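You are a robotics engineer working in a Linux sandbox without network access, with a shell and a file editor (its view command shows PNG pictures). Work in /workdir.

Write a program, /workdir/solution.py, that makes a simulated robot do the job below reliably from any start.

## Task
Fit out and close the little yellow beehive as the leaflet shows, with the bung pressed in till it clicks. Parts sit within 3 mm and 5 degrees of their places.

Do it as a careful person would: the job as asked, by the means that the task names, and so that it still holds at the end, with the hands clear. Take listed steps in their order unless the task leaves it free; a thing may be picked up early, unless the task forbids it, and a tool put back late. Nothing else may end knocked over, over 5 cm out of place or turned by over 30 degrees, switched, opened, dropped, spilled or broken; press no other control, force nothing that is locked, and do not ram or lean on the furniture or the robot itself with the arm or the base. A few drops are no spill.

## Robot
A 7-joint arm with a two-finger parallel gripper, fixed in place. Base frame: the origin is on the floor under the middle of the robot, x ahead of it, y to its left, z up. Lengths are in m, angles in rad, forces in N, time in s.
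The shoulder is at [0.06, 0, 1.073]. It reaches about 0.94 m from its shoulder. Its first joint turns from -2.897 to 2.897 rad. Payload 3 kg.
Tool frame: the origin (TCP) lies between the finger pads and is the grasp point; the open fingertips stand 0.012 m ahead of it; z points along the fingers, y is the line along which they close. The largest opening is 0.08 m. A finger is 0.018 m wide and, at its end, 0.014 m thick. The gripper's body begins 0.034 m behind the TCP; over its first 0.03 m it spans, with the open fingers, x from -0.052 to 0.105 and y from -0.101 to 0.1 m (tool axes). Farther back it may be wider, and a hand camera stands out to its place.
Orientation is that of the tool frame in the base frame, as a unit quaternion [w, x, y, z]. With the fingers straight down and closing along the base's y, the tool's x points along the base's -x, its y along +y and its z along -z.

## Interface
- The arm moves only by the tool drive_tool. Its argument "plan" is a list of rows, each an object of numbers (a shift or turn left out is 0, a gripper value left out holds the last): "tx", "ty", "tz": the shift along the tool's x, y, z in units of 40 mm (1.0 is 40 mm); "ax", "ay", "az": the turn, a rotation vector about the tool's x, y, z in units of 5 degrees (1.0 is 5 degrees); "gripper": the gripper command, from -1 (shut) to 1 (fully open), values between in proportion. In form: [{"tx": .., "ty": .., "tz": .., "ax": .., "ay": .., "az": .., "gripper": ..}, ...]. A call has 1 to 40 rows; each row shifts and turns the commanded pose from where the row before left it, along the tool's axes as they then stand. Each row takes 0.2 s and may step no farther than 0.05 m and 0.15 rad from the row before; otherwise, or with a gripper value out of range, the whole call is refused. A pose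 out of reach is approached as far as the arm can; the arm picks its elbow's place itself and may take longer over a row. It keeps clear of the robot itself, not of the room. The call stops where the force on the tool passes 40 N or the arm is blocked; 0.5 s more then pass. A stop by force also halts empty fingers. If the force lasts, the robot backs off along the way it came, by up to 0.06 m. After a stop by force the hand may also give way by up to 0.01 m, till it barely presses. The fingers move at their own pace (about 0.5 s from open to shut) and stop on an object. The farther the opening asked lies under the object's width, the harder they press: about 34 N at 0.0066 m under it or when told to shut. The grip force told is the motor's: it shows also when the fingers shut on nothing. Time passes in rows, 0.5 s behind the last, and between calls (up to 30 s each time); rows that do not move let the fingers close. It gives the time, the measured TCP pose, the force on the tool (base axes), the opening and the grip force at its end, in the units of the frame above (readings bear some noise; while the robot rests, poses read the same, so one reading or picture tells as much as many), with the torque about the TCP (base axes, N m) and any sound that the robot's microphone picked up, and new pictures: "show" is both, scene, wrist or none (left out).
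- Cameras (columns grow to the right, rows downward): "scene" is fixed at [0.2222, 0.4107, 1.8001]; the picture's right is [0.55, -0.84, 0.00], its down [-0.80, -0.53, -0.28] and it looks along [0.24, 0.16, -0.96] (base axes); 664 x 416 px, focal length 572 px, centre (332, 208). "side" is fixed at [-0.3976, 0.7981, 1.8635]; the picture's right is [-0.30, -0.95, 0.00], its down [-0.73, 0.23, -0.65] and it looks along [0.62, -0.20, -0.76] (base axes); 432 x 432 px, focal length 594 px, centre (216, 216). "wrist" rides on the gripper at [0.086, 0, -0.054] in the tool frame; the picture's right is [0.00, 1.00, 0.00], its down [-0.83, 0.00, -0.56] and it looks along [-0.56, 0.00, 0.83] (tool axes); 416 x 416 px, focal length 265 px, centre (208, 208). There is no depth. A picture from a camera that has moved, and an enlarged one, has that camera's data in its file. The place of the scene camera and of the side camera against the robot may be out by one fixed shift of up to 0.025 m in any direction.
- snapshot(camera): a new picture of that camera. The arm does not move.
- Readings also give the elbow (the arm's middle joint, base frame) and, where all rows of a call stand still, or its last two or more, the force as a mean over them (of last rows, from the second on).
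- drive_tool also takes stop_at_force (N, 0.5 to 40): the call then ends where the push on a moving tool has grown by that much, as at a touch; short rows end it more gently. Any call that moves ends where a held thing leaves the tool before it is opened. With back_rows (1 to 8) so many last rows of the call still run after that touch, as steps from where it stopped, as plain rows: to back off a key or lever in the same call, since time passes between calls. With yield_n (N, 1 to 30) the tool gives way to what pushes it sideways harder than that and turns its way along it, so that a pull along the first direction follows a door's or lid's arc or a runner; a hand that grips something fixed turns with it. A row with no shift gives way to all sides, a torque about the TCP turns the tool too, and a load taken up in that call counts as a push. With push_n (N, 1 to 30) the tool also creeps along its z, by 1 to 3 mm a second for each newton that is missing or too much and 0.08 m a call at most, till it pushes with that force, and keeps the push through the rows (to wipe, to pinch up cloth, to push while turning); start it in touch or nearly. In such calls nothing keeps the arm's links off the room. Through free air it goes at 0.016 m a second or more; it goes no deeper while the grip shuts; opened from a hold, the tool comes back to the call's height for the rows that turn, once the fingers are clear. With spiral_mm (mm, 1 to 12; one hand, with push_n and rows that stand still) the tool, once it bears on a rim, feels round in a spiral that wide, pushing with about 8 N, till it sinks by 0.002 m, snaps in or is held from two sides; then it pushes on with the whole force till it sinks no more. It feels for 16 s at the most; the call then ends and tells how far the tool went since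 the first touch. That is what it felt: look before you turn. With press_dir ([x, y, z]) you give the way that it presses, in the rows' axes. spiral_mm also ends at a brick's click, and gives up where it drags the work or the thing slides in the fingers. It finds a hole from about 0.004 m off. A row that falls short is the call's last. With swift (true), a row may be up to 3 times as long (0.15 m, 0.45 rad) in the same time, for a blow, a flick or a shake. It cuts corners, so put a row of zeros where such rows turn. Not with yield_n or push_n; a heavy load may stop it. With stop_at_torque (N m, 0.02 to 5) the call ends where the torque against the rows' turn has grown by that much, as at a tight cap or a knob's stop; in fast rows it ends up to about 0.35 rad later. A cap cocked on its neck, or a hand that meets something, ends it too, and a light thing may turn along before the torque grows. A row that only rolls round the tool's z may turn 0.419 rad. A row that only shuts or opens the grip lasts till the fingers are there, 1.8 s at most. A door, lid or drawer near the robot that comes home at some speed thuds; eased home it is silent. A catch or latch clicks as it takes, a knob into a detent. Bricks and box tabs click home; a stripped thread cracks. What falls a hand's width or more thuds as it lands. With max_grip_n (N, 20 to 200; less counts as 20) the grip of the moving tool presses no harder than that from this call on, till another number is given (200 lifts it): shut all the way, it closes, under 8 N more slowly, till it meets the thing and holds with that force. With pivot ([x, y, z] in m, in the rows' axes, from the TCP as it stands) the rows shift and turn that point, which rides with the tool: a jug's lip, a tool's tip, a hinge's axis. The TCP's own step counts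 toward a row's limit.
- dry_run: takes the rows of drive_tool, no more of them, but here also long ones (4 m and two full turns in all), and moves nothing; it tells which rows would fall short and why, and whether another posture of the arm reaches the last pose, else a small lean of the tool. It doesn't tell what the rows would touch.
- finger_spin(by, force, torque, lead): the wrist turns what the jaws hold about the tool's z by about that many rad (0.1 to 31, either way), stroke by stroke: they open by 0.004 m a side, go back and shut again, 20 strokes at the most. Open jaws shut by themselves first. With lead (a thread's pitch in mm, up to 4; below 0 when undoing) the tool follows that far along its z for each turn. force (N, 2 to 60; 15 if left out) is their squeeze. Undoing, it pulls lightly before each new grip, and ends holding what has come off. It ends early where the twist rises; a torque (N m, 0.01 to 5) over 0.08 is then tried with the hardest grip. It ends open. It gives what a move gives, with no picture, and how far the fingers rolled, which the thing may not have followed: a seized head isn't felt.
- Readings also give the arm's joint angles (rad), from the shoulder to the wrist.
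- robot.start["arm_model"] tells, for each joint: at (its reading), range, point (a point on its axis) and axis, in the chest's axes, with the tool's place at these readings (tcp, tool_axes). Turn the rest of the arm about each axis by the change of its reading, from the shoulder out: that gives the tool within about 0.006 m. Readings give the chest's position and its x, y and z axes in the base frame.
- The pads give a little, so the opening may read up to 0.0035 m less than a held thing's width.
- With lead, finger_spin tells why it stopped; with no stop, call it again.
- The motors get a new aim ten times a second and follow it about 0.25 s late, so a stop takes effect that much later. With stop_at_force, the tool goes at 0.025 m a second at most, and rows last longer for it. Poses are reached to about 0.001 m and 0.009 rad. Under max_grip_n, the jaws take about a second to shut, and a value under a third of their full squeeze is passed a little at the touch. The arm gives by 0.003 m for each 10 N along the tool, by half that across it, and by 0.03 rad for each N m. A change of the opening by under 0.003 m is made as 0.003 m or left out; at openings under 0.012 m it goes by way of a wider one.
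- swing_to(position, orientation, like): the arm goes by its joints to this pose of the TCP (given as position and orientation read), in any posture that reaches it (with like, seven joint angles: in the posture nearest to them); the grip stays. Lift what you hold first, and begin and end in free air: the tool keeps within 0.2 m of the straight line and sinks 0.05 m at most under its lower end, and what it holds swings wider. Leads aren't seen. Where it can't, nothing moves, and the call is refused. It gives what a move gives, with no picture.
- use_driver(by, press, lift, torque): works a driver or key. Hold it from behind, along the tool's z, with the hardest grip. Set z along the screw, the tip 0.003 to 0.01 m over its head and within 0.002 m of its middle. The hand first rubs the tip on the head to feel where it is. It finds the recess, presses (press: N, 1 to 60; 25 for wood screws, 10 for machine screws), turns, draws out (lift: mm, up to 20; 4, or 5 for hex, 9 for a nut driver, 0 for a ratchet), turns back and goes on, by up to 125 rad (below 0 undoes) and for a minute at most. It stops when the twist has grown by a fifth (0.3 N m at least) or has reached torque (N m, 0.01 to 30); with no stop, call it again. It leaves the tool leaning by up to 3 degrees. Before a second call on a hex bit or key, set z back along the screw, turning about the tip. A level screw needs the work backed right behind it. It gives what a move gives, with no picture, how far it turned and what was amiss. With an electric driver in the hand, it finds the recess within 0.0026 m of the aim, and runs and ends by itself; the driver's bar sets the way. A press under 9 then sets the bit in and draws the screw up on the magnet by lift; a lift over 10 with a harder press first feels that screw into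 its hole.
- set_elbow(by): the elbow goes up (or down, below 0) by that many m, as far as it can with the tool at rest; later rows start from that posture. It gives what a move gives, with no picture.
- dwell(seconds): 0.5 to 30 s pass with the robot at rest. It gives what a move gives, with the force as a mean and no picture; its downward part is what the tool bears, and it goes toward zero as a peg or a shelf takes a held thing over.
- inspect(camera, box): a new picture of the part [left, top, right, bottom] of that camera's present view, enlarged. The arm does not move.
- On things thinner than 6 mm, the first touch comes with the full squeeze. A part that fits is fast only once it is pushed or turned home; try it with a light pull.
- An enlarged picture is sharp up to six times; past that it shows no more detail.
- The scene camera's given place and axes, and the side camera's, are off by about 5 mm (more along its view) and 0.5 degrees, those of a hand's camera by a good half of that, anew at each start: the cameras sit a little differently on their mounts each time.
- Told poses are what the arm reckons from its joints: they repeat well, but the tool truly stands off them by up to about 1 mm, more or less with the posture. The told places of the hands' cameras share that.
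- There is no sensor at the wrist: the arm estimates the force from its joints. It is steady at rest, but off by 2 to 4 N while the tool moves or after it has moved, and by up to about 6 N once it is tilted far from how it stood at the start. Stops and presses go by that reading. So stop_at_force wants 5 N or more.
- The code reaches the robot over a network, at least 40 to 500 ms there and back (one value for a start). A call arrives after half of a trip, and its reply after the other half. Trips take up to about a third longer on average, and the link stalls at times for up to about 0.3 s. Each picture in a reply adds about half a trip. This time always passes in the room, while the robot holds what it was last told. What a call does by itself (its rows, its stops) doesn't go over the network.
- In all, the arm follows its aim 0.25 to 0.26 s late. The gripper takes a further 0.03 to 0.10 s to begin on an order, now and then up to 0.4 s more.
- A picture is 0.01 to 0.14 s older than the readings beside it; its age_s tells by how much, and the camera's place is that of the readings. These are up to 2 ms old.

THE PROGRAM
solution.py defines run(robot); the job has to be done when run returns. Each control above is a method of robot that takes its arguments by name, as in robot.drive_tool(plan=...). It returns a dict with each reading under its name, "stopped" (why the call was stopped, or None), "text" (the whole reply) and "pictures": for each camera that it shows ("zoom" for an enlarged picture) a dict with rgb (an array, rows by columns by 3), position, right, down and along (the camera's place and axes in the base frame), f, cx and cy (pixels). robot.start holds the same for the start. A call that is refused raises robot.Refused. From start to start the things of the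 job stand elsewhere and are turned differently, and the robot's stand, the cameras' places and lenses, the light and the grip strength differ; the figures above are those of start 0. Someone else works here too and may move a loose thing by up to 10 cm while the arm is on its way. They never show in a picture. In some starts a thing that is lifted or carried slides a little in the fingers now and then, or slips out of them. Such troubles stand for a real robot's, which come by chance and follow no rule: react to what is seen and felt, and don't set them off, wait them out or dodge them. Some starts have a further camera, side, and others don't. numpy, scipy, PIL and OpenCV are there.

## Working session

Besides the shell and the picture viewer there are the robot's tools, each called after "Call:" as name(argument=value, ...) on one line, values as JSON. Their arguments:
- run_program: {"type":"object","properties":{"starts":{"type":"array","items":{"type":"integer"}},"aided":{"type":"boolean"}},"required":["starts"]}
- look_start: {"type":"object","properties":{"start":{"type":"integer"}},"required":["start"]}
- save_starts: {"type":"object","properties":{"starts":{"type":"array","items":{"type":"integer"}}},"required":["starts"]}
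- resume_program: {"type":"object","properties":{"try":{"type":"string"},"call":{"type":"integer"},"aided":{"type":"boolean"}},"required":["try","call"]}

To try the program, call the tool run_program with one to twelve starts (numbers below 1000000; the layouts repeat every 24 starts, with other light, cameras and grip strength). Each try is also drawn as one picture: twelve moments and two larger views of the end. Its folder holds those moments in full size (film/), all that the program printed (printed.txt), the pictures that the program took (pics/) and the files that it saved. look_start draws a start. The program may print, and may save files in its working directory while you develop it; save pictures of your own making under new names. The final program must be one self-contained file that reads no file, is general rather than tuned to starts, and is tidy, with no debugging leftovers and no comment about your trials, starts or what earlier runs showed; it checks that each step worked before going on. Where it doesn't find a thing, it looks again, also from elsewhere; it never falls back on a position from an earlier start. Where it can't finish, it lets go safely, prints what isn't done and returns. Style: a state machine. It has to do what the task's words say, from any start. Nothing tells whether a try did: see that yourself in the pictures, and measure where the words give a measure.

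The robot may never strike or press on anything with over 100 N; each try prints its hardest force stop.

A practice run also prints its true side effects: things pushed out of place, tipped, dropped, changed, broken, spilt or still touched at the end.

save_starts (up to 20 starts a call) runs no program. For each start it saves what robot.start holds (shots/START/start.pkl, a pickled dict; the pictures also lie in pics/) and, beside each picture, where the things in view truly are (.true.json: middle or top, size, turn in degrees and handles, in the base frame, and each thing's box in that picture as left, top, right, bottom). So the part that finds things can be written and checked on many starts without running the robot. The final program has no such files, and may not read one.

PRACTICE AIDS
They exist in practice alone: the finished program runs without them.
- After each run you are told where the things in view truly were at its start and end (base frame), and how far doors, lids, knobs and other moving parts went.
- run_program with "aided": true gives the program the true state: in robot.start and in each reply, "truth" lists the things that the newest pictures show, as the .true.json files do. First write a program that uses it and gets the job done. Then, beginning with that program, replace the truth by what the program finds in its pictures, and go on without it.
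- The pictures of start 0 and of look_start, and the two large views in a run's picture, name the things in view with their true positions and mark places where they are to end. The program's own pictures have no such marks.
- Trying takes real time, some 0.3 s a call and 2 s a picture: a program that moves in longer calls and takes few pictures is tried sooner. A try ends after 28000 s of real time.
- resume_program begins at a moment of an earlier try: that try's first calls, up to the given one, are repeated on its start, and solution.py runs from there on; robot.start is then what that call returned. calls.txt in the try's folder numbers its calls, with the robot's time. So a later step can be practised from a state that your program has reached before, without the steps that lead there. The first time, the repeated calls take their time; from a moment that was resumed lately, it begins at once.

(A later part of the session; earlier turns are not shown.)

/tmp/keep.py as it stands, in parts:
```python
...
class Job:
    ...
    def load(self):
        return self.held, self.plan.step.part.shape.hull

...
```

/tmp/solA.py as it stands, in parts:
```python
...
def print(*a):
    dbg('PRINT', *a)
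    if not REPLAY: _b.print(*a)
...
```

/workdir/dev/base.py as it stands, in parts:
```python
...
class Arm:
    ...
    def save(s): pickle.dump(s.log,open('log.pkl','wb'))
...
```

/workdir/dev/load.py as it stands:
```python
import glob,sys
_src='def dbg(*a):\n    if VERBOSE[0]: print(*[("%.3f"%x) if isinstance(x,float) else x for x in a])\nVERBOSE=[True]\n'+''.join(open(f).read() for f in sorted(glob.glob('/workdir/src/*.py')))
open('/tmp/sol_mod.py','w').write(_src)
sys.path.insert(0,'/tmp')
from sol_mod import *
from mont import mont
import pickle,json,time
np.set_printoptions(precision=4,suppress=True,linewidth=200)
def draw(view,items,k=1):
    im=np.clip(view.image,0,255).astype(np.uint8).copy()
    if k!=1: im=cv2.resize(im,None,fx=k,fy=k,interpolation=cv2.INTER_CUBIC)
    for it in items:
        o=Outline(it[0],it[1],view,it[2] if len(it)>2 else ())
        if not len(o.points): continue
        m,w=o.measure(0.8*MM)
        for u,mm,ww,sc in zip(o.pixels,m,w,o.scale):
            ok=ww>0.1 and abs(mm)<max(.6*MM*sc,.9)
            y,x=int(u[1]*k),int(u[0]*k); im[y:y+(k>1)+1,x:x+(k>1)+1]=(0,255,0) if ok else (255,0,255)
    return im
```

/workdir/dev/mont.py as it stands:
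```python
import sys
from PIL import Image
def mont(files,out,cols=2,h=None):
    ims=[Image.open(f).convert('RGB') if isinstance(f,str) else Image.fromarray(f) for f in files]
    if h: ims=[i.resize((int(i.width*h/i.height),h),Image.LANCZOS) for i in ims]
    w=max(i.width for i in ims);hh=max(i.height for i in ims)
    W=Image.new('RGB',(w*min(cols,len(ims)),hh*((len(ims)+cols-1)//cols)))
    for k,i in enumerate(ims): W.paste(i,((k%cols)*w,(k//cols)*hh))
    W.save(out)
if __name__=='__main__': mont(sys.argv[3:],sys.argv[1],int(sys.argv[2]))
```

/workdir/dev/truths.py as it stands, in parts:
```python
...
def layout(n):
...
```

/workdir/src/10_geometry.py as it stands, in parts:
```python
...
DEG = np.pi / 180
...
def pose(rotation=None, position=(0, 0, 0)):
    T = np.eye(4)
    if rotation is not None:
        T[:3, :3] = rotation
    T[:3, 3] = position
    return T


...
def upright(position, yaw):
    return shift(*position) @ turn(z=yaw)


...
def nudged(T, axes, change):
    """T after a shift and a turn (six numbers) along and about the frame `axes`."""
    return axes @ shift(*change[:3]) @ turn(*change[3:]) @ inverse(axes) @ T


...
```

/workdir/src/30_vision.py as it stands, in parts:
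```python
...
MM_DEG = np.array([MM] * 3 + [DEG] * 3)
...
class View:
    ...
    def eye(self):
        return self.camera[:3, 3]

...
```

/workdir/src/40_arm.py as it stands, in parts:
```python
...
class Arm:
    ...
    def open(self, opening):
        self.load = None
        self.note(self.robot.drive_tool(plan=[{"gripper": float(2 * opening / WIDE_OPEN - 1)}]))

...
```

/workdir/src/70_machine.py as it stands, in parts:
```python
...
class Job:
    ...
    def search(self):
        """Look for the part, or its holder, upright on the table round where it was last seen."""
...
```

```bash
cd /workdir; cat src/50_bench.py; cat src/20_shapes.py
```

```text
# ----------------------------------------------------------------------------
# The bench: where the things are, and which poses of the arm keep clear of them
# ----------------------------------------------------------------------------

HEADROOM = 0.15     # the empty fingers travel at least this high over the table
LIFT = 0.11         # the hand has to be able to rise this far from where it takes or leaves a part


@dataclass(eq=False)
class Thing:
    name: str
    shape: Shape
    holder: "Thing" = None      # what it stands on or hangs in
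    place: np.ndarray = None    # its pose there; None if that isn't known, or if the hand has it

    @property
    def pose(self):
        ground = self.holder.pose if self.holder else np.eye(4)
        return None if ground is None or self.place is None else ground @ self.place

    @pose.setter
    def pose(self, T):
        self.place = inverse(self.holder.pose) @ T if self.holder else T

    @property
    def root(self):
        """The thing on the table that carries it, or itself."""
        return self.holder.root if self.holder and self.holder.holder else self


class Bench:
    def __init__(self, arm):
        self.arm = arm
        self.table = table = Thing("table", TABLE)  # its origin is where the hive first stood
        self.extent = None                          # the outline of the table's part that the kit took up
        self.hive = Thing("hive body", HIVE, table)
        self.leaflet = Thing("leaflet", LEAFLET, table)
        self.rack = Thing("frame holder", rack_shape(RACK_X), table)
        self.stand = Thing("excluder holder", FULL_STAND, table)
        self.excluder = Thing("queen excluder", EXCLUDER, self.stand, shift(z=5 * MM))
        self.frames = [Thing(f"comb frame {k}", FRAME, self.rack, shift(x * MM, 0, 15 * MM))
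                       for k, x in enumerate(RACK_X, 1)]
        self.feeder = Thing("feeder", FEEDER, table)
        self.block = Thing("entrance block", BLOCK, table)
        self.board = Thing("crown board", BOARD, table)
        self.bung = Thing("bung", BUNG, table)
        self.roof = Thing("roof", ROOF, table)
        self.holders = [self.rack, self.stand]
        self.loose = [self.rack, self.roof, self.board, self.stand, self.feeder, self.block, self.bung]
        self.things = [self.hive, self.leaflet, self.excluder, *self.frames, *self.loose]

    @property
    def floor(self):
        return self.table.pose[2, 3]

    def around(self, thing=None, exact=False, apart=False):
        """(pose, boxes) of all other known things; with `apart`, of none that the thing carries."""
        apart = apart or thing in self.holders      # these holders' shapes have what they hold
        notched = [self.hive] + [self.rack] * (thing is None) if exact else []
        return [(other.pose, other.shape.boxes if other in notched else other.shape.hull)
                for other in self.things
                if other.pose is not None and other is not thing and not (apart and other.root is thing)]

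    def topmost(self, thing):
        """What tells best, seen from above, where this thing is."""
        return next((cover for cover in (self.board, self.rack) if cover.holder is thing), thing)

    def lodge(self, part, holder, place):
        """Note that a part has come to rest somewhere or, with no place, has left."""
        part.holder, part.place = holder, place
        self.rack.shape = rack_shape([x for frame, x in zip(self.frames, RACK_X) if frame.holder is self.rack])
        self.stand.shape = FULL_STAND if self.excluder.holder is self.stand else EMPTY_STAND

    def note_extent(self):
        corners = np.vstack([thing.shape.corners(thing.place) for thing in [self.hive, *self.loose]
                             if thing.place is not None])
        self.extent = ConvexHull(corners[:, :2]).equations

    def on_table(self, points, margin):
        """Whether all the points lie this far within the outline in which the table is known to be."""
        level = apply(inverse(self.table.pose), points)[:, :2]
        return (level @ self.extent[:, :2].T + self.extent[:, 2]).max() < -margin

    # Finding

    def find(self, thing, views, middle, radius):
        """Look for an upright thing within `radius` of `middle`. If it has moved far, so has what it rests on.

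        A thing seen for the first time has its x pointing away from the hive, which puts the nearest frame first.
        """
        shape, was, root = thing.shape, thing.pose, thing.root
        others, floor = self.around(root, apart=True), self.floor if root is thing else was[2, 3]
        spans = spans_for(shape, (18, 18, 0, 0, 0, 45) if shape is FEEDER else (10, 10, 0, 0, 0, 10))
        best, best_pose = (0.35 if shape is FEEDER else 0.56), None
        for view in views:
            for guess, score in spot_shape(shape, view, floor, middle, radius, others, 3):
                if score > best:
                    outward = turn(z=np.arctan2(*(guess - self.table.pose)[1::-1, 3]))
                    guess = nearest_turn([guess, guess @ turn(z=np.pi)], outward if was is None else was)
                    T, backing = track(shape, guess, [view], spans, others=others)
                    if score * backing > best and Obstacles(others).clearance(T, shape.hull) > -6 * MM:
                        best, best_pose = score * backing, T
        dbg('find', thing.name, best_pose is not None, best)
        if best_pose is not None and was is None:
            thing.pose = best_pose
        elif best_pose is not None:
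            T = nearest_turn(shape.alike(best_pose), was)
            moved = root if strayed(shape, T, was) > 0.03 else thing
            moved.pose = T @ inverse(was) @ moved.pose
        return best_pose is not None

    def follow(self, thing, view, ranges=(10, 10, 0, 0, 0, 5), spread=ON_TABLE, axes=None, hidden_by=(), step=2 * MM):
        """Measure a thing's pose near where it was last seen; False if it isn't there."""
        shape, others = thing.shape, [*self.around(thing, exact=True), *hidden_by]
        T, backing = track(shape, thing.pose, [view], spans_for(shape, ranges, step), spread, axes, others)
        if strayed(shape, T, thing.pose) > 3 * MM:      # a far pose has to fit clearly better
            stayed = fit(shape, thing.pose, [view], spread, 1.5 * MM, axes, others)
            dbg('far', thing.name, backing, np.round(offset(T, thing.pose) / MM_DEG, 1), support(shape, stayed, [view], others))
            if support(shape, stayed, [view], others) > backing - 0.1:
                T, backing = stayed, support(shape, stayed, [view], others)
        dbg('follow', thing.name, backing, np.round(offset(T, thing.pose) / MM_DEG, 1), 'seen', Outline(thing.shape, T, view, others).share_seen)
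        if backing > 0.55:
            thing.pose = T
        return backing > 0.55

    def adjust(self, thing, view, hidden_by):
        """Better the pose of a thing whose top is covered, by whatever edges of it the view shows; True if it does."""
        others = [*self.around(thing, exact=True), *hidden_by]
        T = fit(thing.shape, thing.pose, [view], BENEATH, 4 * MM, others=others)
        backing = support_aloft(thing.shape, T, [view], others, 0.6 * MM, 45)
        dbg('adjust', thing.name, backing, np.round(offset(T, thing.pose) / MM_DEG, 1))
        if backing > 0.7:
            thing.pose = T
        return backing > 0.7

    def review(self, view, point):
        """Note any of the things round a point that the view shows in another place; True if there is one."""
        moved = False
        for root in [self.hive, *self.loose]:
            thing = self.topmost(root)
            was = thing.pose
            if was is None or root.holder is not self.table or lean_of(was) > 5 * DEG:
                continue
            if np.linalg.norm((was[:3, 3] - point)[:2]) < 0.3:
                others = self.around(root, apart=True)
                T = fit(thing.shape, was, [view], ON_TABLE, 4 * MM, others=others)
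                if support(thing.shape, T, [view], others) < 0.45 and self.find(thing, [view], was[:3, 3], 0.13):
                    moved |= strayed(thing.shape, was, thing.pose) > 5 * MM
                    dbg('REVIEW', thing.name, strayed(thing.shape, was, thing.pose))
        return moved

    # Keeping clear

    def solids(self, thing=None, exact=False):
        return self.around(thing, exact) + [(self.table.pose, TABLE.hull)]

    def obstacles(self, thing=None):
        return Obstacles(self.solids(thing))

    def strain(self, tool, opening, obstacles, lift=0.0):
        """What speaks against a pose of the hand: 0 if nothing does, infinite if it can't be taken."""
        def costs():
            yield shortfall(-tool[2, 2], -0.1, 0.65)
            yield shortfall(obstacles.clearance(tool, HAND), 1.5 * MM, 12 * MM)
            yield shortfall(obstacles.clearance(tool, fingers(opening)), 0.2 * MM, 3 * MM)
            stretch, fold, spin, bend = np.min([self.arm.reach.spare(raised(tool, z)) for z in {0, lift}], axis=0)
            yield shortfall(stretch, 0, 0.035) + shortfall(fold, 0, 0.07)
            yield shortfall(spin, 0.1, 0.5) + 2 * shortfall(bend, -0.32, 0.25)
            forearm, elbow = self.arm.reach.room(tool, obstacles)
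            yield shortfall(forearm, 0.055, 0.11) + shortfall(elbow, 0.077, 0.16) + shortfall(elbow, 0.077, 0.1)

        total = 0.0
        for cost in costs():
            total += cost
            if np.isinf(total):
                break
        return total

    def travel(self, *stops, load=None):
        """Go up, across by way of the stops and down to the last of them.

        `load` is (pose in the tool's frame, boxes) of a held part, which goes slowly and no higher than it has to
        in order to clear everything even if it slides down in the fingers.
        """
        arm, obstacles = self.arm, self.obstacles()
        arm.unwind()
        bodies = [(np.eye(4), np.vstack([HAND, fingers(arm.width)]), 0)] + ([(*load, 9 * MM)] if load else [])
        margin, step = (12 * MM, 9 * MM) if load else (20 * MM, 25 * MM)
        level = min(arm.aim[2, 3], stops[-1][2, 3]) if load else self.floor + HEADROOM + FINGER_TIP
        way = [raised(arm.aim, level - arm.aim[2, 3])]
        for stop in stops:
            way += arm.reach.crossing(way[-1], raised(stop, level - stop[2, 3]), step)

        def least_rise(tool):
            for rise in np.arange(0, 0.3, 6 * MM):
                there = arm.reach.drawn_in(raised(tool, rise), 0)
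                if all(obstacles.clearance(raised(there @ T, -sag), boxes) > margin for T, boxes, sag in bodies):
                    forearm, elbow = arm.reach.room(there, obstacles)
                    if forearm > 0.07 and elbow > 0.105:
                        return rise
            return rise

        rises = ndimage.maximum_filter1d([least_rise(tool) for tool in way], 3)
        rises[[0, -1]] = np.maximum(rises[[0, -1]], [arm.aim[2, 3] - level, stops[-1][2, 3] - level])
        rises = np.minimum(np.maximum.accumulate(rises), np.maximum.accumulate(rises[::-1])[::-1])
        rows = np.arange(len(way))
        rises = (rises - step * np.abs(rows[:, None] - rows)).max(1)
        way = [arm.reach.drawn_in(raised(tool, rise), 0) for tool, rise in zip(way, rises)]
        dbg('travel', len(way), np.round((level + rises[[0, len(way) // 2, -1]] - self.floor) / MM))
        arm.move(way[0], step)
        arm.fly(way[1:])
        arm.lift_elbow()
        arm.move(stops[-1], step)

    def viewpoints(self, part, T, base):
        """Poses of the tool that show a part at T and its base well, the best first, each from another side."""
        arm, shape, obstacles, options = self.arm, part.shape, self.obstacles(), []
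        for swing in np.arange(-180, 180, 30) * DEG:
            poses = []
            for tilt in np.array([-10, 5, 20]) * DEG:
                tool = arm.view_pose(apply(T, shape.middle), yaw_of(arm.aim) + swing, tilt, 0.17 + shape.radius)
                tool = arm.reach.drawn_in(raised(tool, max(self.floor + HEADROOM + 0.02 - tool[2, 3], 0)))
                arm.lens.camera = arm.camera_at(tool)
                outline = Outline(shape, T, arm.lens, [*self.around(part, True), (tool, fingers(WIDE_OPEN))])
                spin = abs(arm.reach.posture(tool)[2] - arm.reach.posture(arm.aim)[2])
                effort = spin + self.strain(tool, WIDE_OPEN, obstacles)
                cost = 0.1 * effort - outline.share_seen - 2 * outline.telling()
                if base is self.hive:
                    cost -= 3 * min(Outline(HIVE, base.pose, arm.lens, [(T, shape.hull)]).share_seen, 0.3)
                poses.append((cost, tool))
            options.append(min(poses, key=first))
        chosen = []
        for cost, tool in sorted(options, key=first):
            if np.isfinite(cost) and all(abs(wrap(yaw_of(tool) - yaw_of(other))) > 80 * DEG for other in chosen):
                chosen.append(tool)
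        return chosen


def shortfall(value, least, ample):
    """A cost that grows from 0 at an ample value to 3 at the least one, and is infinite below that."""
    return 3 * max((ample - value) / (ample - least), 0) ** 2 if value >= least else np.inf


# ----------------------------------------------------------------------------
# The kit. Each shape has its origin under its middle, z up; measures are in mm.
# ----------------------------------------------------------------------------

class Shape:
    """A body made of boxes, with points along its edges and the coloured face it is found by.

    rings: round edges as (radius, height). face: a level face as (colour, height, outline),
    the outline being a radius or a list of (x0, x1, y0, y1). hull: its boxes for collisions.
    blind: boxes that hide edges and have none. step, least: the spacing and the least number of an edge's points.
    symmetry: how often it looks alike in a full turn. reversible: whether it looks alike upside down.
    """

    def __init__(self, spans, face=None, rings=(), hull=None, blind=(), step=3.0, least=1,
                 symmetry=2, reversible=False):
        self.boxes = boxes_mm(*spans, *blind)
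        self.hull = self.boxes if hull is None else boxes_mm(*hull)
        self.face, self.symmetry, self.reversible = face, symmetry, reversible
        self.low, self.high = self.hull[:, 0].min(0), self.hull[:, 1].max(0)
        self.middle = (self.low + self.high) / 2
        self.radius = np.linalg.norm(self.high - self.low) / 2
        edges = list(self._box_edges(boxes_mm(*spans), step * MM, least))
        for radius, height in rings:
            angle = np.arange(0, 2 * np.pi, step / 2 / radius)
            c, s, zero = np.cos(angle), np.sin(angle), np.zeros_like(angle)
            level = np.c_[zero, zero, zero + (1 if height == max(h for _, h in rings) else -1)]
            edges.append((np.c_[radius * c, radius * s, zero + height] * MM, np.c_[-s, c, zero],
                          np.stack([level, np.c_[c, s, zero]], axis=1)))
        self.points, self.tangents, self.faces = (np.concatenate(part) for part in zip(*edges))

    def corners(self, T, margin=0.0):
        return apply(T, list(itertools.product(*zip(self.low - margin, self.high + margin))))

    def alike(self, T):
        """The poses in which it looks as it does at T."""
        ways_up = [T, T @ shift(z=self.high[2]) @ turn(x=np.pi)] if self.reversible else [T]
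        return [P @ turn(z=2 * np.pi * k / self.symmetry) for P in ways_up for k in range(self.symmetry)]

    def skin(self):
        """Points spread over its hull, each with its outward normal scaled by the area that it stands for."""
        points, areas, axes = [], [], np.eye(3)
        for box, along, side in itertools.product(self.hull, range(3), (0, 1)):
            size = box[1] - box[0]
            counts = np.where(axes[along], 1, np.ceil(size * 5 / self.radius)).astype(int)
            shares = (np.indices(counts).reshape(3, -1).T + 0.5) / counts
            shares[:, along] = side
            points.append(box[0] + shares * size)
            area = (2 * side - 1) * axes[along] * size.prod() / size[along]
            areas.append(np.tile(area / len(shares), (len(shares), 1)))
        points, areas = np.vstack(points), np.vstack(areas)
        outside = distance(points + MM * np.sign(areas), np.eye(4), self.hull) > 0
        return points[outside], areas[outside]

    def _box_edges(self, boxes, step, least):
        """Points along the outer edges of the boxes, with their directions and the normals of their two faces."""
        axes = np.eye(3)
        for box, along, i, j in itertools.product(boxes, range(3), (0, 1), (0, 1)):
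            u, v = (along + 1) % 3, (along + 2) % 3
            count = max(least, int((box[1, along] - box[0, along]) / step))
            share = np.outer((np.arange(count) + 0.5) / count, axes[along]) + i * axes[u] + j * axes[v]
            points = box[0] + share * (box[1] - box[0])
            filled = 0
            for du, dv in itertools.product((-5e-5, 5e-5), repeat=2):
                probe = (points + du * axes[u] + dv * axes[v])[:, None]
                filled += ((probe > self.boxes[:, 0]) & (probe < self.boxes[:, 1])).all(2).any(1)
            keep = filled == 1
            faces = [(2 * i - 1) * axes[u], (2 * j - 1) * axes[v]]
            yield points[keep], np.tile(axes[along], (keep.sum(), 1)), np.tile(faces, (keep.sum(), 1, 1))


def nearest_turn(poses, T):
    return min(poses, key=lambda P: angle_between(P, T))


def strayed(shape, A, B):
    """How far the shape's corners move from one pose to the other."""
    return np.linalg.norm(shape.corners(A) - shape.corners(B), axis=1).max()


NOTCH_X = (-80, -46, -12, 22)       # frame notches along the hive
SLOT_X = 46                         # excluder slot
CRADLE = (-30, -73)                 # the entrance block's place on the landing board
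RACK_X = (-70.5, -23.5, 23.5, 70.5)  # frame notches along the frame holder


def notched_walls(half_length, floor, notches, half_width):
    """The two long walls of the hive or the frame holder, with notches for the frames' lugs."""
    cuts = sorted(x + side * half_width for x in notches for side in (-1, 1))
    ends = [-half_length] + cuts + [half_length]
    spans = []
    for s in (-1, 1):
        spans.append((-half_length, half_length, s * 56, s * 60, floor, 100))
        for k, (a, b) in enumerate(zip(ends, ends[1:])):
            spans.append((a, b, s * 48.2, s * 56, floor, 91 if k % 2 else 100))
    return spans


def hive_shape():
    walls = notched_walls(109, 10, NOTCH_X, 8.8)
    spans = [span for span in walls if not (span[0] > 0 and span[1] == 109)]
    x = CRADLE[0]
    for s in (-1, 1):
        spans += [(NOTCH_X[-1] + 8.8, SLOT_X - 3.2, s * 48.2, s * 56, 10, 100),
                  (SLOT_X - 3.2, SLOT_X + 3.2, s * 52, s * 56, 10, 100),
                  (SLOT_X + 3.2, 109, s * 48.2, s * 56, 10, 100),
                  (s * 97.3, s * 109, -48.2, 48.2, 10, 100),
                  (x + s * 26.2, x + s * 32.4, -89.6, -60, 10, 16)]
    spans += [(-109, 109, -60, 60, 0, 10), (x - 45, x + 45, -96, -60, 0, 10),
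              (x - 26.2, x + 26.2, -89.6, -86, 10, 13)]
    rim = [(-109, 109, 48, 60), (-109, 109, -60, -48), (-109, -97, -60, 60), (97, 109, -60, 60)]
    floors = [(x - 45, x + 45, -96, -60, 0, 16), (-97, 97, -48, 48, 0, 10)]
    return Shape(spans, ("yellow", 100, rim), hull=[(*wall, 0, 100) for wall in rim] + floors, symmetry=1)


def rack_shape(filled):
    """The frame holder with the top bars of the frames that hang at these places."""
    walls = [(-90, 90, 48, 60), (-90, 90, -60, -48)]
    bars = [(x - 8, x + 8, -55, 55) for x in filled]
    spans = notched_walls(90, 8, [x for x in RACK_X if x not in filled], 8.8) + [(-90, 90, -60, 60, 0, 8)]
    return Shape(spans + [(*bar, 91, 99) for bar in bars], ("pale", 100, walls + bars),
                 hull=[(*wall, 0, 100) for wall in walls] + [(-90, 90, -48, 48, 0, 8)],
                 blind=[(x - 6, x + 6, -44, 44, 15, 92) for x in filled])


HIVE = hive_shape()
EMPTY_STAND = Shape([(-24, 24, -60, 60, 0, 22)], ("pale", 22, [(-24, 24, -60, 60)]))
FULL_STAND = Shape([(-24, 24, -60, 60, 0, 22)], ("white", 93, [(-2, 2, -51, 51)]), hull=[(-24, 24, -60, 60, 0, 22)],
                   blind=[(-6, 6, -52, 52, 22, 93)])
EXCLUDER = Shape([(-2.25, 2.25, -50.8, 50.8, 0, 88)], ("white", 88, [(-2, 2, -51, 51)]),
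                 step=5.0, least=14, reversible=True)
FEEDER = Shape([(-18.4, 18.4, -43.1, 43.1, 0, 3), (-17, 17, -5.95, 5.95, 3, 88),
                *[(s * 18.4, s * 20.3, -43.6, 43.6, 0, 66.3) for s in (-1, 1)],
                *[(-18.9, 18.9, s * 43.1, s * 45, 0, 66.3) for s in (-1, 1)]],
               ("blue", 55, [(-21, 21, -45, 45)]), hull=[(-21, 21, -45.5, 45.5, 0, 67), (-18, 18, -6, 6, 67, 88)])
FRAME = Shape([(-8.1, 8.1, -54.9, 54.9, 76, 83.9), (-5.9, 5.9, -43.8, 43.8, 0, 76)],
              ("pale", 84, [(-8, 8, -55, 55)]), least=14)
BLOCK = Shape([(-24.6, -7.2, -11.6, 11.6, 0, 22), (7.2, 24.6, -11.6, 11.6, 0, 22), (-7.2, 7.2, -11.6, 11.6, 9, 22)],
              ("red", 18, [(-25, 25, -12, 12)]), hull=[(-25, 25, -12, 12, 0, 22)], step=1.5)
BOARD = Shape([(-109, 109, -60, 60, 0, 6), (-55.8, -42.4, -56, 56, 6, 20), (42.4, 55.8, -56, 56, 6, 20)],
              ("pale", 6, [(-109, 109, -60, 60)]), rings=[(13.5, 6.05)])
BUNG = Shape([], ("tan", 17, 18.5), rings=[(18.65, 17.5), (18.8, 7.3), (11.9, 1.2)], symmetry=24,
             hull=[(-18.5, 18.5, -9, 9, 0, 17.5), (-9, 9, -18.5, 18.5, 0, 17.5)],
             blind=[(-17, 17, -7, 7, 7.4, 17.4), (-7, 7, -17, 17, 7.4, 17.4), (-13, 13, -13, 13, 7.4, 17.4),
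                    (-8, 8, -8, 8, 1.3, 7.4)])
ROOF = Shape([(-120.2, 120.2, -70.5, 70.5, 0, 36.5), (-49.2, 49.2, -9.8, 9.8, 36.5, 57)],
             ("white", 36, [(-120, 120, -71, 71)]),
             hull=[(-120.5, 120.5, -71.5, 71.5, 0, 37), (-50, 50, -10, 10, 37, 57)])
TABLE = Shape([(-3000, 3000, -3000, 3000, -100, 0)], step=1000)
LEAFLET = Shape([(-210, 210, 0, 1, 0, 297)], step=6.0, symmetry=1)
LEAFLET_LEAN = turn(x=-27 * DEG)
```

```bash
cd /workdir; python - <<'E'
from PIL import Image
import glob
fs=sorted(glob.glob('runs/063_start145/pics/*_wrist.png'))[2:5]+sorted(glob.glob('runs/062_start146/pics/*_wrist.png'))[2:5]
im=Image.new('RGB',(416*3,832))
for i,f in enumerate(fs): im.paste(Image.open(f),(416*(i%3),416*(i//3)))
im.save('/tmp/a.png')
E
```

```text
(no output)
```

View /tmp/a.png

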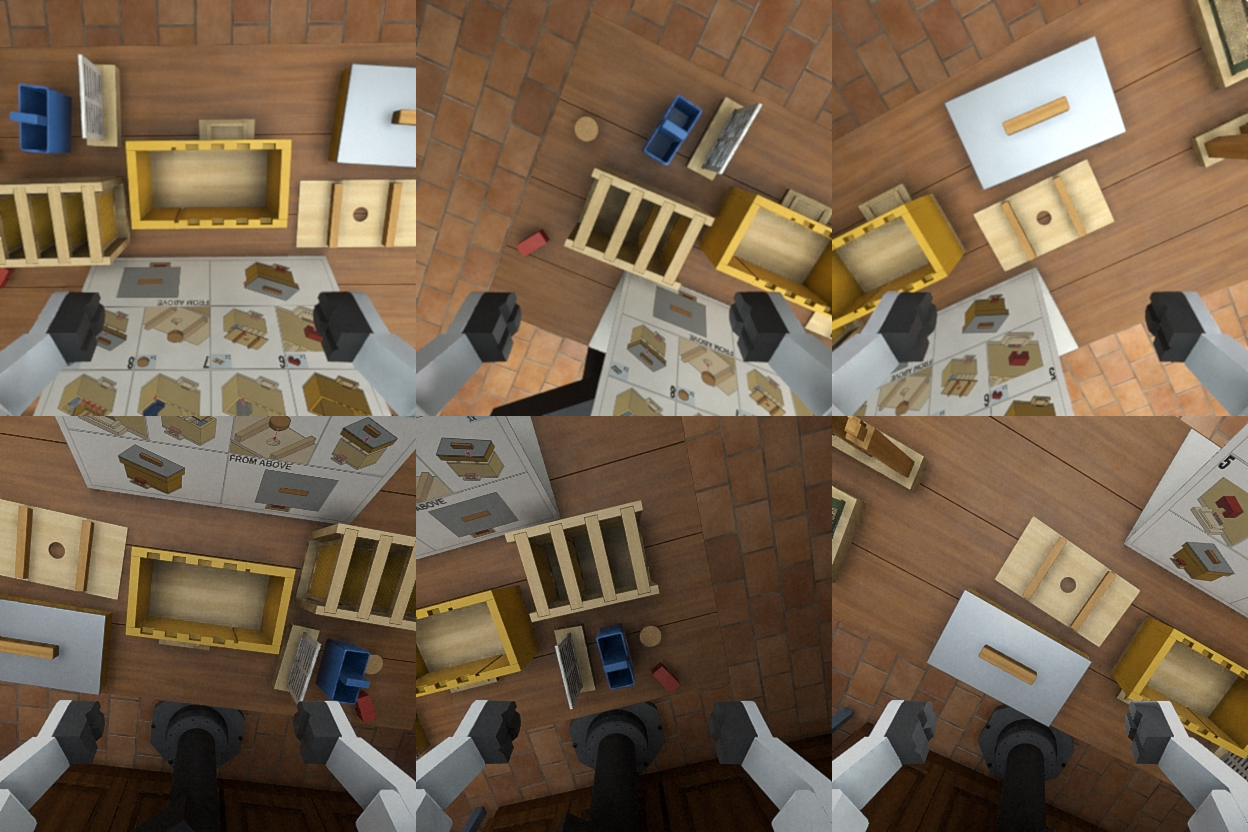

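```bash
cd /workdir/dev; cat rec.py; cat hook.py; cat ed.py; ls ../runs | sed 's/_start.*//' | uniq -c | tail -25; df -h /workdir | tail -1
```

```text
from load import *
import re
class Rec:
    """Recorded run: .view(k) gives the View of call k, .tool(k) the tool pose then."""
    def __init__(s,d):
        if not d.startswith('/'): d=(glob.glob('/workdir/runs/%s'%d)+glob.glob('/workdir/runs/%s_*'%d))[0]
        s.d=d; s.log=sum((pickle.load(open(f,'rb')) for f in sorted(glob.glob(d+'/rec*.pkl'))),[]); s.txt=open(d+'/log.txt').read()
        m=re.findall(r'mount \[([^\]]*)\]',s.txt)
        s.mount=nudged(np.eye(4),np.eye(4),np.array(m[-1].split(),float)*MM_DEG) if m else np.eye(4)
    def reply(s,k):
        while 'position' not in s.log[k][2]: k-=1
        return s.log[k][2]
    def tool(s,k):
        r=s.reply(k); w,x,y,z=r['orientation']; return pose(Rotation.from_quat([x,y,z,w]).as_matrix(),r['position'])
    def view(s,k):
        p=s.log[k][2]['pictures']; name=[n for n in p][0]
        if name=='scene': return View(p[name])
        return View(p[name],s.mount,[(s.tool(k),fingers(s.reply(k)['width'])+[[-1.5*MM],[1.5*MM]]*np.array([1,0,1]))])
    def pics(s): return [k for k,c in enumerate(s.log) if c[0] in('snapshot','inspect')]
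    def truth(s,k,name):
        while k>=0:
            t=[x for x in (s.log[k][2].get('truth') or []) if x['name']==name]
            if t: return t
            k-=1
    def img(s,k):
        p=s.log[k][2]['pictures']; return np.asarray(p[[n for n in p][0]]['rgb'])
    def T(s,k,name,near=None):
        t=s.truth(k,name); 
        if near is not None: t=sorted(t,key=lambda x:np.linalg.norm(np.array(x['centre'])-near))
        return t[0]
def show(ims,cols=3,h=None): mont(ims,'/tmp/a.png',cols,h)
class _R: pass
def bench_at(d,call=10**6):
    """Bench as the log's last STATE line before that call tells it."""
    d=(glob.glob('/workdir/runs/%s'%d)+glob.glob('/workdir/runs/%s_*'%d))[0]; txt=open(d+'/log.txt').read()
    m=[x for x in re.finditer(r'\[(\d+)\] STATE (.*)',txt) if int(x[1])<=call][-1]
    r=_R(); r.start=pickle.load(open('/workdir/shots/0/start.pkl','rb'))
    if glob.glob(d+'/rec*.pkl'): r.start=pickle.load(open(sorted(glob.glob(d+'/rec*.pkl'))[0],'rb'))[0][2]
    b=Bench(Arm(r)); names={t.name:t for t in [b.table,*b.things]}; st=eval(m[2])
    mm=re.findall(r'mount \[([^\]]*)\]',txt); b.arm.mount=nudged(np.eye(4),np.eye(4),np.array(mm[-1].split(),float)*MM_DEG)
    P={n:None if T is None else pose(Rotation.from_matrix(np.array(T)[:,:3]).as_matrix(),np.array(T)[:,3]) for n,h,T in st}
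    for n,h,T in st:
        b.lodge(names[n],names.get(h),None if T is None else (inverse(P[h]) if h else np.eye(4))@P[n])
    first=eval(re.search(r'STATE (.*)',txt)[1]); c=np.vstack([names[n].shape.corners(inverse(b.table.pose)@np.vstack([T,[0,0,0,1]])) for n,h,T in first if h=='table' and n!='leaflet' and T])
    b.extent=ConvexHull(c[:,:2]).equations
    return b


import pickle as _pickle, builtins as _b, time as _time, traceback as _tb
np.set_printoptions(precision=4, suppress=True, linewidth=200)
_run = run
TRUTH = []
REPLAY = False
_LOG = []
def dbg(*a):
    line = '[%d] ' % (len(REC.log) - 1) + ' '.join(('%.3f' % x) if isinstance(x, float) else str(x) for x in a)
    _LOG.append(line)
    if REPLAY: _b.print(line)
def print(*a):
    dbg('PRINT', *a)
    if not REPLAY: _b.print(*a)
class _Rec:
    def __init__(s, robot):
        s._r = robot; s.start = robot.start; s.Refused = robot.Refused; s.log = [('start', {}, robot.start)]
        TRUTH[:] = robot.start.get('truth') or []
    def __getattr__(s, name):
        def call(**kw):
            r = getattr(s._r, name)(**kw); s.log.append((name, kw, r))
            if r.get('truth'): TRUTH[:] = r['truth']
            if r.get('stopped'): dbg('   STOP', r['stopped'][:150], r.get('position'), r.get('force'))
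            if name == 'drive_tool' and 'out of reach' in r['text']: dbg('   UNREACHED!', r.get('out of reach, approached as far as the arm can', '')[:100])
            for k in r:
                if 'sound' in k or 'hear' in k: dbg('   SOUND', k, r[k])
            return r
        return call
def run(robot):
    global REC
    REC = _Rec(robot)
    try:
        _run(REC)
        if TRUTH: REC.snapshot(camera='scene')
    except Exception:
        dbg('EXC', _tb.format_exc()); raise
    finally:
        if not REPLAY:
            dbg('cpu', _time.process_time())
            open('log.txt', 'w').write('\n'.join(_LOG) + '\n')
            for k in range(0, len(REC.log), 150): _pickle.dump(REC.log[k:k + 150], open('rec%02d.pkl' % (k // 150), 'wb'))
def sub(p,*pairs):
    p='/workdir/src/'+p if '/' not in p else p
    s=open(p).read()
    for a,b in pairs:
        if isinstance(a,tuple):
            i=s.index(a[0]); j=s.index(a[1],i) if a[1] else len(s); s=s[:i]+b+s[j:]
        else:
            assert s.count(a)==1,(p,a,s.count(a)); s=s.replace(a,b)
    open(p,'w').write(s)
      8 039
      6 040
      7 041
      6 042
      1 043
      1 044
      1 045
      1 046
      1 047
      1 048
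      1 049
      1 050
      4 051
      1 052
      4 053
      1 054
      1 055
      1 056
      8 057
      1 058
      1 059
      8 060
      8 061
     12 062
      2 063
/dev/vda        252G   12G   70G  15% /
```

```bash
cd /workdir; cat src/40_arm.py; cat dev/truths.py | head -40; ls shots | tr '\n' ' '
```

```text
# ----------------------------------------------------------------------------
# The arm: what it can reach, how it moves and how it takes pictures
# ----------------------------------------------------------------------------

HAND = boxes_mm((-30, 30, -102, 102, -130, -34), (-52, -30, -21, 21, -85, -40), (30, 80, -7, 7, -112, -66),
                (75, 112, -14, 14, -85, -45), (-60, 60, -60, 60, -290, -130))
FINGER_TIP, WIDE_OPEN = 12 * MM, 80 * MM
ROW_KEYS = ("tx", "ty", "tz", "ax", "ay", "az")
ROW_UNITS = np.array([40 * MM] * 3 + [5 * DEG] * 3)
TOUCH = 6.5     # N: a push that counts as contact


@lru_cache
def fingers(opening):
    half = opening / 2 / MM
    return boxes_mm(*[span for s in (-1, 1) for span in ((-9, 9, s * half, s * (half + 14), -10, 12),
                                                         (-11, 11, s * half, s * (half + 27), -34, -10))])


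def hand_pose(position, heading, tilt):
    """Fingers down, the camera on the side `heading`, the fingertips swung that way by `tilt`."""
    return upright(position, heading) @ turn(x=np.pi) @ turn(y=tilt)


def backed(tool, by):
    """The tool's pose drawn upward between the planes of its finger pads."""
    return shift(*-by * plumb(tool)[:3, 2]) @ tool


def divided(A, B, length, angle):
    """Even steps from A to B, of at most that length and angle."""
    way = offset(B, A)
    count = int(max(np.linalg.norm(way[:3]) / length, np.linalg.norm(way[3:]) / angle)) + 1
    return [between(A, B, k / count) for k in range(1, count + 1)]


def eased(count):
    """Shares of a way for so many rows, slow at both ends."""
    return 0.5 - 0.5 * np.cos(np.pi * np.arange(1, count + 1) / count)


class Reach:
    """The arm's geometry with the elbow held high."""

    def __init__(self, start):
        model = start["arm_model"]
        points = np.array(model["point"])
        self.shoulder = start["chest position"] + points[1] @ start["chest axes"]
        self.upper_arm, self.forearm = (np.linalg.norm(points[a] - points[b]) for a, b in ((3, 1), (4, 3)))
        self.wrist_back = (model["tcp"] - points[5]) @ model["axis"][6]
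        self.wrist_side = np.linalg.norm(np.cross(model["tcp"] - points[5], model["axis"][6]))
        self.ranges = np.array(model["range"])
        self.links = list(zip(points, np.array(model["axis"]), model["at"]))
        self.chest = pose(np.transpose(start["chest axes"]), start["chest position"])
        self.flange = pose(np.transpose(model["tool_axes"]), model["tcp"])

    def tool_at(self, joints):
        T = self.chest
        for (point, axis, zero), angle in zip(self.links, joints):
            T = T @ shift(*point) @ turn(*axis * (angle - zero)) @ shift(*-point)
        return T @ self.flange

    def posture(self, T):
        """Wrist, elbow and the last joint's angle for a pose of the tool."""
        flange, elbow = apply(T, (0, 0, -self.wrist_back)), self.shoulder
        usual = unit(np.cross(np.cross((0, 0, 1), flange - elbow), T[:3, 2]) @ T[:3, :2])
        for _ in range(3):
            inward = (elbow - flange) @ T[:3, :2]
            inward = unit(inward * np.sign(inward @ usual) + 0.04 * usual)
            wrist = flange + self.wrist_side * T[:3, :2] @ inward
            span = np.linalg.norm(wrist - self.shoulder)
            along = (wrist - self.shoulder) / span
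            out = (span ** 2 + self.upper_arm ** 2 - self.forearm ** 2) / (2 * span)
            up = np.sqrt(max(self.upper_arm ** 2 - out ** 2, 0)) * unit([0, 0, 1] - along[2] * along)
            elbow = self.shoulder + out * along + up
        middle = self.ranges[6].mean()
        return wrist, elbow, middle + wrap(-np.arctan2(inward[1], inward[0]) - middle)

    def room(self, T, obstacles):
        """How far the obstacles are from points 0.05 m deep in the forearm, and from one 0.07 m deep in the elbow.

        A hand that leans to one side may roll the whole arm over, so the forearm is then given less.
        """
        wrist, elbow, _ = self.posture(T)
        bulge = 0.085 * unit(np.cross(T[:3, 2], elbow - wrist))
        line = np.linspace(wrist, elbow + [0, 0, 0.06], 13)
        sideways = abs((turn(z=-self.bearing(T[:3, 3])) @ T)[1, 2])
        forearm = obstacles.distance(np.vstack([line, line[:5] + bulge])) - 0.1 * max(sideways - 0.1, 0)
        return forearm, obstacles.distance(elbow[None])

    def spare(self, T):
        """How much farther the arm could stretch and fold (m), its last joint turn and its wrist straighten (rad)."""
        wrist, elbow, spin = self.posture(T)
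        out = unit((T[:3, 3] - self.shoulder) * [1, 1, 0])
        stretch = self.upper_arm + self.forearm - 6 * MM - np.linalg.norm(wrist - self.shoulder)
        bend = np.arctan2((wrist - elbow) @ out, (elbow - wrist)[2]) - np.arctan2(T[:3, 2] @ out, -T[2, 2])
        turn_left = min(spin - self.ranges[6, 0], self.ranges[6, 1] - spin)
        return stretch, (wrist - self.shoulder) @ out - 0.21, turn_left, bend

    def bearing(self, point):
        return np.arctan2(*(point - self.shoulder)[1::-1])

    def drawn_in(self, T, margin=5 * MM):
        """The pose, shifted level toward the robot, or away from it, as far as the arm needs to get there."""
        inward = unit((self.shoulder - T[:3, 3]) * [1, 1, 0])
        for _ in range(3):
            stretch, fold = self.spare(T)[:2]
            T = shift(*inward * (max(margin - stretch, 0) - max(margin - fold, 0))) @ T
        return T

    def crossing(self, A, B, step=0.025):
        """Poses from A to B, turning the way round that the last joint allows."""
        normal = np.cross(A[:3, 2], B[:3, 2])
        swing = normal * np.arctan2(np.linalg.norm(normal), A[:3, 2] @ B[:3, 2]) / max(np.linalg.norm(normal), 1e-9)
        untwisted = pose(turn(*swing)[:3, :3] @ A[:3, :3], B[:3, 3])
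        short, ways = yaw_of(inverse(untwisted) @ B), []
        for twist in (short, short - 2 * np.pi * np.sign(short)):
            count = np.linalg.norm((B - A)[:3, 3]) / step + (abs(twist) + np.linalg.norm(swing)) / 0.09
            ways.append([self.drawn_in(between(A, untwisted, share) @ turn(z=share * twist), 0)
                         for share in eased(int(count) + 2)])
        return max(ways, key=lambda way: min(0.02, *(self.spare(T)[2] for T in way)))


class Slipped(Exception):
    """The held part has left the fingers."""


class Blocked(Exception):
    """A move through what should be free air has met something."""


class Arm:
    """The robot with its last readings. `aim` is the commanded pose, `tool` the measured one."""

    def __init__(self, robot):
        self.robot = robot
        self.reach = Reach(robot.start)
        self.load = None        # the width of what the fingers hold
        self.heard = ""
        self.note(robot.start)
        self.aim = self.tool
        self.lens = View(robot.start["pictures"]["wrist"])
        self.lens_place = inverse(self.tool) @ self.lens.told
        self.mount = np.eye(4)  # how the hand camera truly sits against its told place

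    def note(self, reply):
        w, x, y, z = reply["orientation"]
        self.tool = pose(Rotation.from_quat([x, y, z, w]).as_matrix(), reply["position"])
        self.width, self.elbow = reply["width"], np.array(reply["elbow"])
        self.force, self.joints = np.array(reply["force"]), np.array(reply["joint angles"])
        self.heard += str(reply.get("heard", ""))
        if self.load and (self.width < 0.5 * self.load or "left the tool" in str(reply.get("stopped"))):
            self.load = None
            self.aim = self.tool
            raise Slipped

    def drive(self, poses, **options):
        """Run through the poses, one row each; False if the move was cut short."""
        poses = [T for A, B in zip([self.aim] + poses, poses) for T in divided(A, B, 0.048, 0.145)]
        for begin in range(0, len(poses), 40):
            chunk = poses[begin:begin + 40]
            rows = [dict(zip(ROW_KEYS, map(float, offset(B, A) / ROW_UNITS)))
                    for A, B in zip([self.aim] + chunk, chunk)]
            reply = self.robot.drive_tool(plan=rows, **options)
            self.note(reply)
            if "out of reach" in reply["text"] and np.abs(offset(chunk[-1], self.tool) / MM_DEG).max() > 3:
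                self.aim = self.tool
                return False
            if reply["stopped"] or options and "leant on" in reply["text"]:
                nearest = min(chunk, key=lambda T: np.linalg.norm(offset(T, self.tool) / ROW_UNITS))
                self.aim = pose(nearest[:3, :3], self.tool[:3, 3])
                return False
            self.aim = chunk[-1]
        return True

    def fly(self, poses):
        if not self.drive(poses):
            raise Blocked

    def move(self, target, step=0.02):
        way = offset(target, self.aim)
        count = int(np.linalg.norm(way[:3]) / step + np.linalg.norm(way[3:]) / 0.08) + 1
        if np.abs(way).max() > 1e-4:
            self.fly([between(self.aim, target, share) for share in eased(count)])

    def rise(self, by, step=0.02):
        if by > 0:
            self.move(self.reach.drawn_in(raised(self.aim, by), 0), step)

    def cross(self, target):
        self.unwind()
        self.fly(self.reach.crossing(self.aim, target))
        self.lift_elbow()

    def lift_elbow(self):
        if self.elbow[2] < self.reach.posture(self.tool)[1][2] - 0.012:
            self.note(self.robot.set_elbow(by=0.3))

    def level_elbow(self):
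        """Bring the elbow's axis exactly level, which leaves the most room under it."""
        tool_at, here = self.reach.tool_at, self.reach.tool_at(self.joints)
        like = least_squares(lambda joints: np.r_[10 * offset(tool_at(joints), here), joints[2]], self.joints).x
        position, (x, y, z, w) = self.aim[:3, 3].tolist(), Rotation.from_matrix(self.aim[:3, :3]).as_quat().tolist()
        with suppress(self.robot.Refused):
            self.note(self.robot.swing_to(position=position, orientation=[w, x, y, z], like=like.tolist()))

    def unwind(self):
        """If the wrist has turned over, or a joint stands at its end, go up and bring it back joint by joint."""
        reach = self.reach
        if abs(self.joints[4]) < 100 * DEG and np.abs(self.joints[:, None] - reach.ranges).min() > 0.04:
            return
        above = raised(self.aim, max(reach.shoulder[2] - self.aim[2, 3], 0))
        self.drive([reach.drawn_in(T) for T in divided(self.aim, above, 0.012, 1)])
        shoulder = self.joints[1] - 2.5 * max(reach.shoulder[2] - self.aim[2, 3], 0)
        for goal in ({1: shoulder}, {5: 0.6}, {4: 0, 5: 0.8, 6: reach.ranges[6].mean()}):
            joints = np.array([goal.get(k, angle) for k, angle in enumerate(self.joints)])
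            way = [reach.tool_at(self.joints + share * (joints - self.joints)) for share in eased(36)]
            self.drive([raised(T, max(way[0][2, 3] - T[2, 3], 0)) for T in way])
        dbg('UNWOUND!', self.joints, self.tool[:3, 3], self.tool[:3, 2])
        self.lift_elbow()

    def feel(self, target, step=2 * MM, force=TOUCH):
        """Go in short rows until something is touched; False if something was."""
        return self.drive(divided(self.aim, target, step, 0.03), stop_at_force=force)

    def settle(self, target):
        """Come down onto the target in small steps, each taking out half of the arm's lag; False at a touch."""
        heights = np.array([6, 4.5, 3, 1.5, 0, 0, 0, 0, 0]) * MM
        above = backed(target, heights[0])
        if not self.feel(above, 3 * MM) and np.linalg.norm((above - self.tool)[:3, 3]) > 2.5 * MM:
            return False
        for height, lower in zip(heights, heights[1:]):
            miss = (backed(target, height) - self.tool)[:3, 3]
            if height == 0 and np.linalg.norm(miss * [1, 1, 0.5]) < 0.35 * MM:
                break
            if not self.feel(backed(shift(*0.5 * miss) @ self.aim, lower - height), 4 * MM):
                return False
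        return True

    def open(self, opening):
        self.load = None
        self.note(self.robot.drive_tool(plan=[{"gripper": float(2 * opening / WIDE_OPEN - 1)}]))

    def shut(self):
        self.note(self.robot.drive_tool(plan=[{"gripper": -1.0}, {}]))

    def scene(self):
        return View(self.robot.snapshot(camera="scene")["pictures"]["scene"])

    def camera_at(self, tool):
        return tool @ self.lens_place @ self.mount

    def look(self, points=None):
        """A view through the hand camera, enlarged to these points if any are given."""
        cover = [(self.tool, fingers(self.width + 2 * MM) + [[-1.5 * MM], [1.5 * MM]] * np.array([1, 0, 1]))]
        if points is not None:
            self.lens.camera = self.camera_at(self.tool)
            pixels = np.clip(self.lens.project(points), 0, self.lens.size)
            side = np.clip(np.ptp(pixels, axis=0).max(), self.lens.size[0] / 5, self.lens.size[0])
            corner = np.clip((pixels.min(0) + pixels.max(0) - side) / 2, 0, self.lens.size - side)
            if side < 0.95 * self.lens.size[0]:
                reply = self.robot.inspect(camera="wrist", box=[float(v) for v in (*corner, *corner + side)])
                return View(reply["pictures"]["zoom"], self.mount, cover)
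        return View(self.robot.snapshot(camera="wrist")["pictures"]["wrist"], self.mount, cover)

    def view_pose(self, point, heading, tilt, away):
        """The tool's pose that has the point this far away, in the picture's middle above the fingers."""
        T = hand_pose((0, 0, 0), heading, tilt)
        ahead = apply(self.camera_at(T), away * unit(np.array([0, -0.2, 1])))
        return self.reach.drawn_in(shift(*point - ahead) @ T)


import glob,json,numpy as np
def layout(n):
    th={}
    for k in (0,24,48):
        for f in glob.glob(f'/workdir/shots/{n%24+k}/pics/*.true.json'):
            for t in json.load(open(f))['things']:
                key=t['name'] if t['name'] not in('comb frame',) else (t['name'],round(t['centre'][0],2),round(t['centre'][1],2))
                th.setdefault(key,t)
    return list(th.values())
0 1 10 11 2 24 25 26 27 28 29 3 30 31 32 33 34 35 4 48 49 5 50 51 52 53 54 55 6 7 8 9 
```

```bash
cd /workdir/dev; cat load.py | head -20; cat > /tmp/mkleaf.py <<'E'
from rec import *
import os
from truths import layout
out=[]
for d in sorted(glob.glob('/workdir/runs/0[3-6]*_start*')):
    if not os.path.exists(d+'/rec00.pkl') or not os.path.exists(d+'/log.txt'): continue
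    txt=open(d+'/log.txt').read()
    m=re.search(r'\[(\d+)\] mount \[([^\]]*)\] hive \[([^\]]*)\] (\S+)',txt)
    if not m or 'SURVEY' not in txt: continue
    log=pickle.load(open(d+'/rec00.pkl','rb'))
    k0=int(m[1]); mount=nudged(np.eye(4),np.eye(4),np.array(m[2].split(),float)*MM_DEG)
    hive=upright(np.array(m[3].split(),float),float(m[4])*DEG)
    ks=[k for k in range(k0+1,len(log)) if log[k][0]=='snapshot'][:3]
    if len(ks)<3: continue
    vs=[]
    for k in ks:
        j=k
        while 'position' not in log[j][2]: j-=1
        r=log[j][2]; w,x,y,z=r['orientation']; tool=pose(Rotation.from_quat([x,y,z,w]).as_matrix(),r['position'])
        vs.append((log[k][2]['pictures']['wrist'],tool))
    s=int(re.search(r'start(\d+)',d)[1])
    out.append(dict(d=os.path.basename(d),s=s,mount=mount,hive=hive,vs=vs,start=log[0][2]))
pickle.dump(out,open('/workdir/dev/leaf.pkl','wb')); print(len(out))
for n in range(24):
    L=layout(n); 
    t=[x for x in L if 'leaflet' in x['name']]; h=[x for x in L if 'hive body' in x['name']]
    print(n, t[:1], [ (x['centre'],) for x in h])
E
PYTHONPATH=.:$PYTHONPATH python /tmp/mkleaf.py | cut -c1-300
```

```text
import glob,sys
_src='def dbg(*a):\n    if VERBOSE[0]: print(*[("%.3f"%x) if isinstance(x,float) else x for x in a])\nVERBOSE=[True]\n'+''.join(open(f).read() for f in sorted(glob.glob('/workdir/src/*.py')))
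open('/tmp/sol_mod.py','w').write(_src)
sys.path.insert(0,'/tmp')
from sol_mod import *
from mont import mont
import pickle,json,time
np.set_printoptions(precision=4,suppress=True,linewidth=200)
def draw(view,items,k=1):
    im=np.clip(view.image,0,255).astype(np.uint8).copy()
    if k!=1: im=cv2.resize(im,None,fx=k,fy=k,interpolation=cv2.INTER_CUBIC)
    for it in items:
        o=Outline(it[0],it[1],view,it[2] if len(it)>2 else ())
        if not len(o.points): continue
        m,w=o.measure(0.8*MM)
        for u,mm,ww,sc in zip(o.pixels,m,w,o.scale):
            ok=ww>0.1 and abs(mm)<max(.6*MM*sc,.9)
            y,x=int(u[1]*k),int(u[0]*k); im[y:y+(k>1)+1,x:x+(k>1)+1]=(0,255,0) if ok else (255,0,255)
    return im
89
0 [] [([0.443, 0.585, 0.79],)]
1 [{'name': 'beehive leaflet', 'centre': [0.33, 0.259, 0.873], 'size': [0.42, 0.193, 0.265], 'yaw': 135.0, 'tilt': 0, 'foot_top_z': [0.74, 1.005], 'box': [0, 0, 272, 202]}] [([0.511, 0.441, 0.79],)]
2 [] [([0.479, 0.549, 0.79],)]
3 [] [([0.373, 0.514, 0.79],)]
4 [{'name': 'beehive leaflet', 'centre': [0.259, 0.33, 0.873], 'size': [0.42, 0.193, 0.265], 'yaw': 135.0, 'tilt': 0, 'foot_top_z': [0.74, 1.005], 'box': [44, 0, 416, 319]}] [([0.44, 0.511, 0.79],)]
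5 [] [([0.727, 0.1, 0.79],)]
6 [] [([0.337, 0.549, 0.79],)]
7 [{'name': 'beehive leaflet', 'centre': [0.66, 0.59, 0.873], 'size': [0.42, 0.193, 0.265], 'yaw': -45.0, 'tilt': 0, 'foot_top_z': [0.74, 1.005], 'box': [169, 183, 416, 416]}] [([0.479, 0.408, 0.79],)]
8 [] [([0.479, 0.549, 0.79],)]
9 [] []
10 [{'name': 'beehive leaflet', 'centre': [0.298, 0.297, 0.873], 'size': [0.42, 0.193, 0.265], 'yaw': 136.0, 'tilt': 0, 'foot_top_z': [0.74, 1.005], 'box': [0, 0, 249, 226]}] [([0.511, 0.441, 0.79],)]
11 [] []
12 [] []
13 [] []
14 [] []
15 [] []
16 [] []
17 [] []
18 [] []
19 [] []
20 [] []
21 [] []
22 [] []
23 [] []
```

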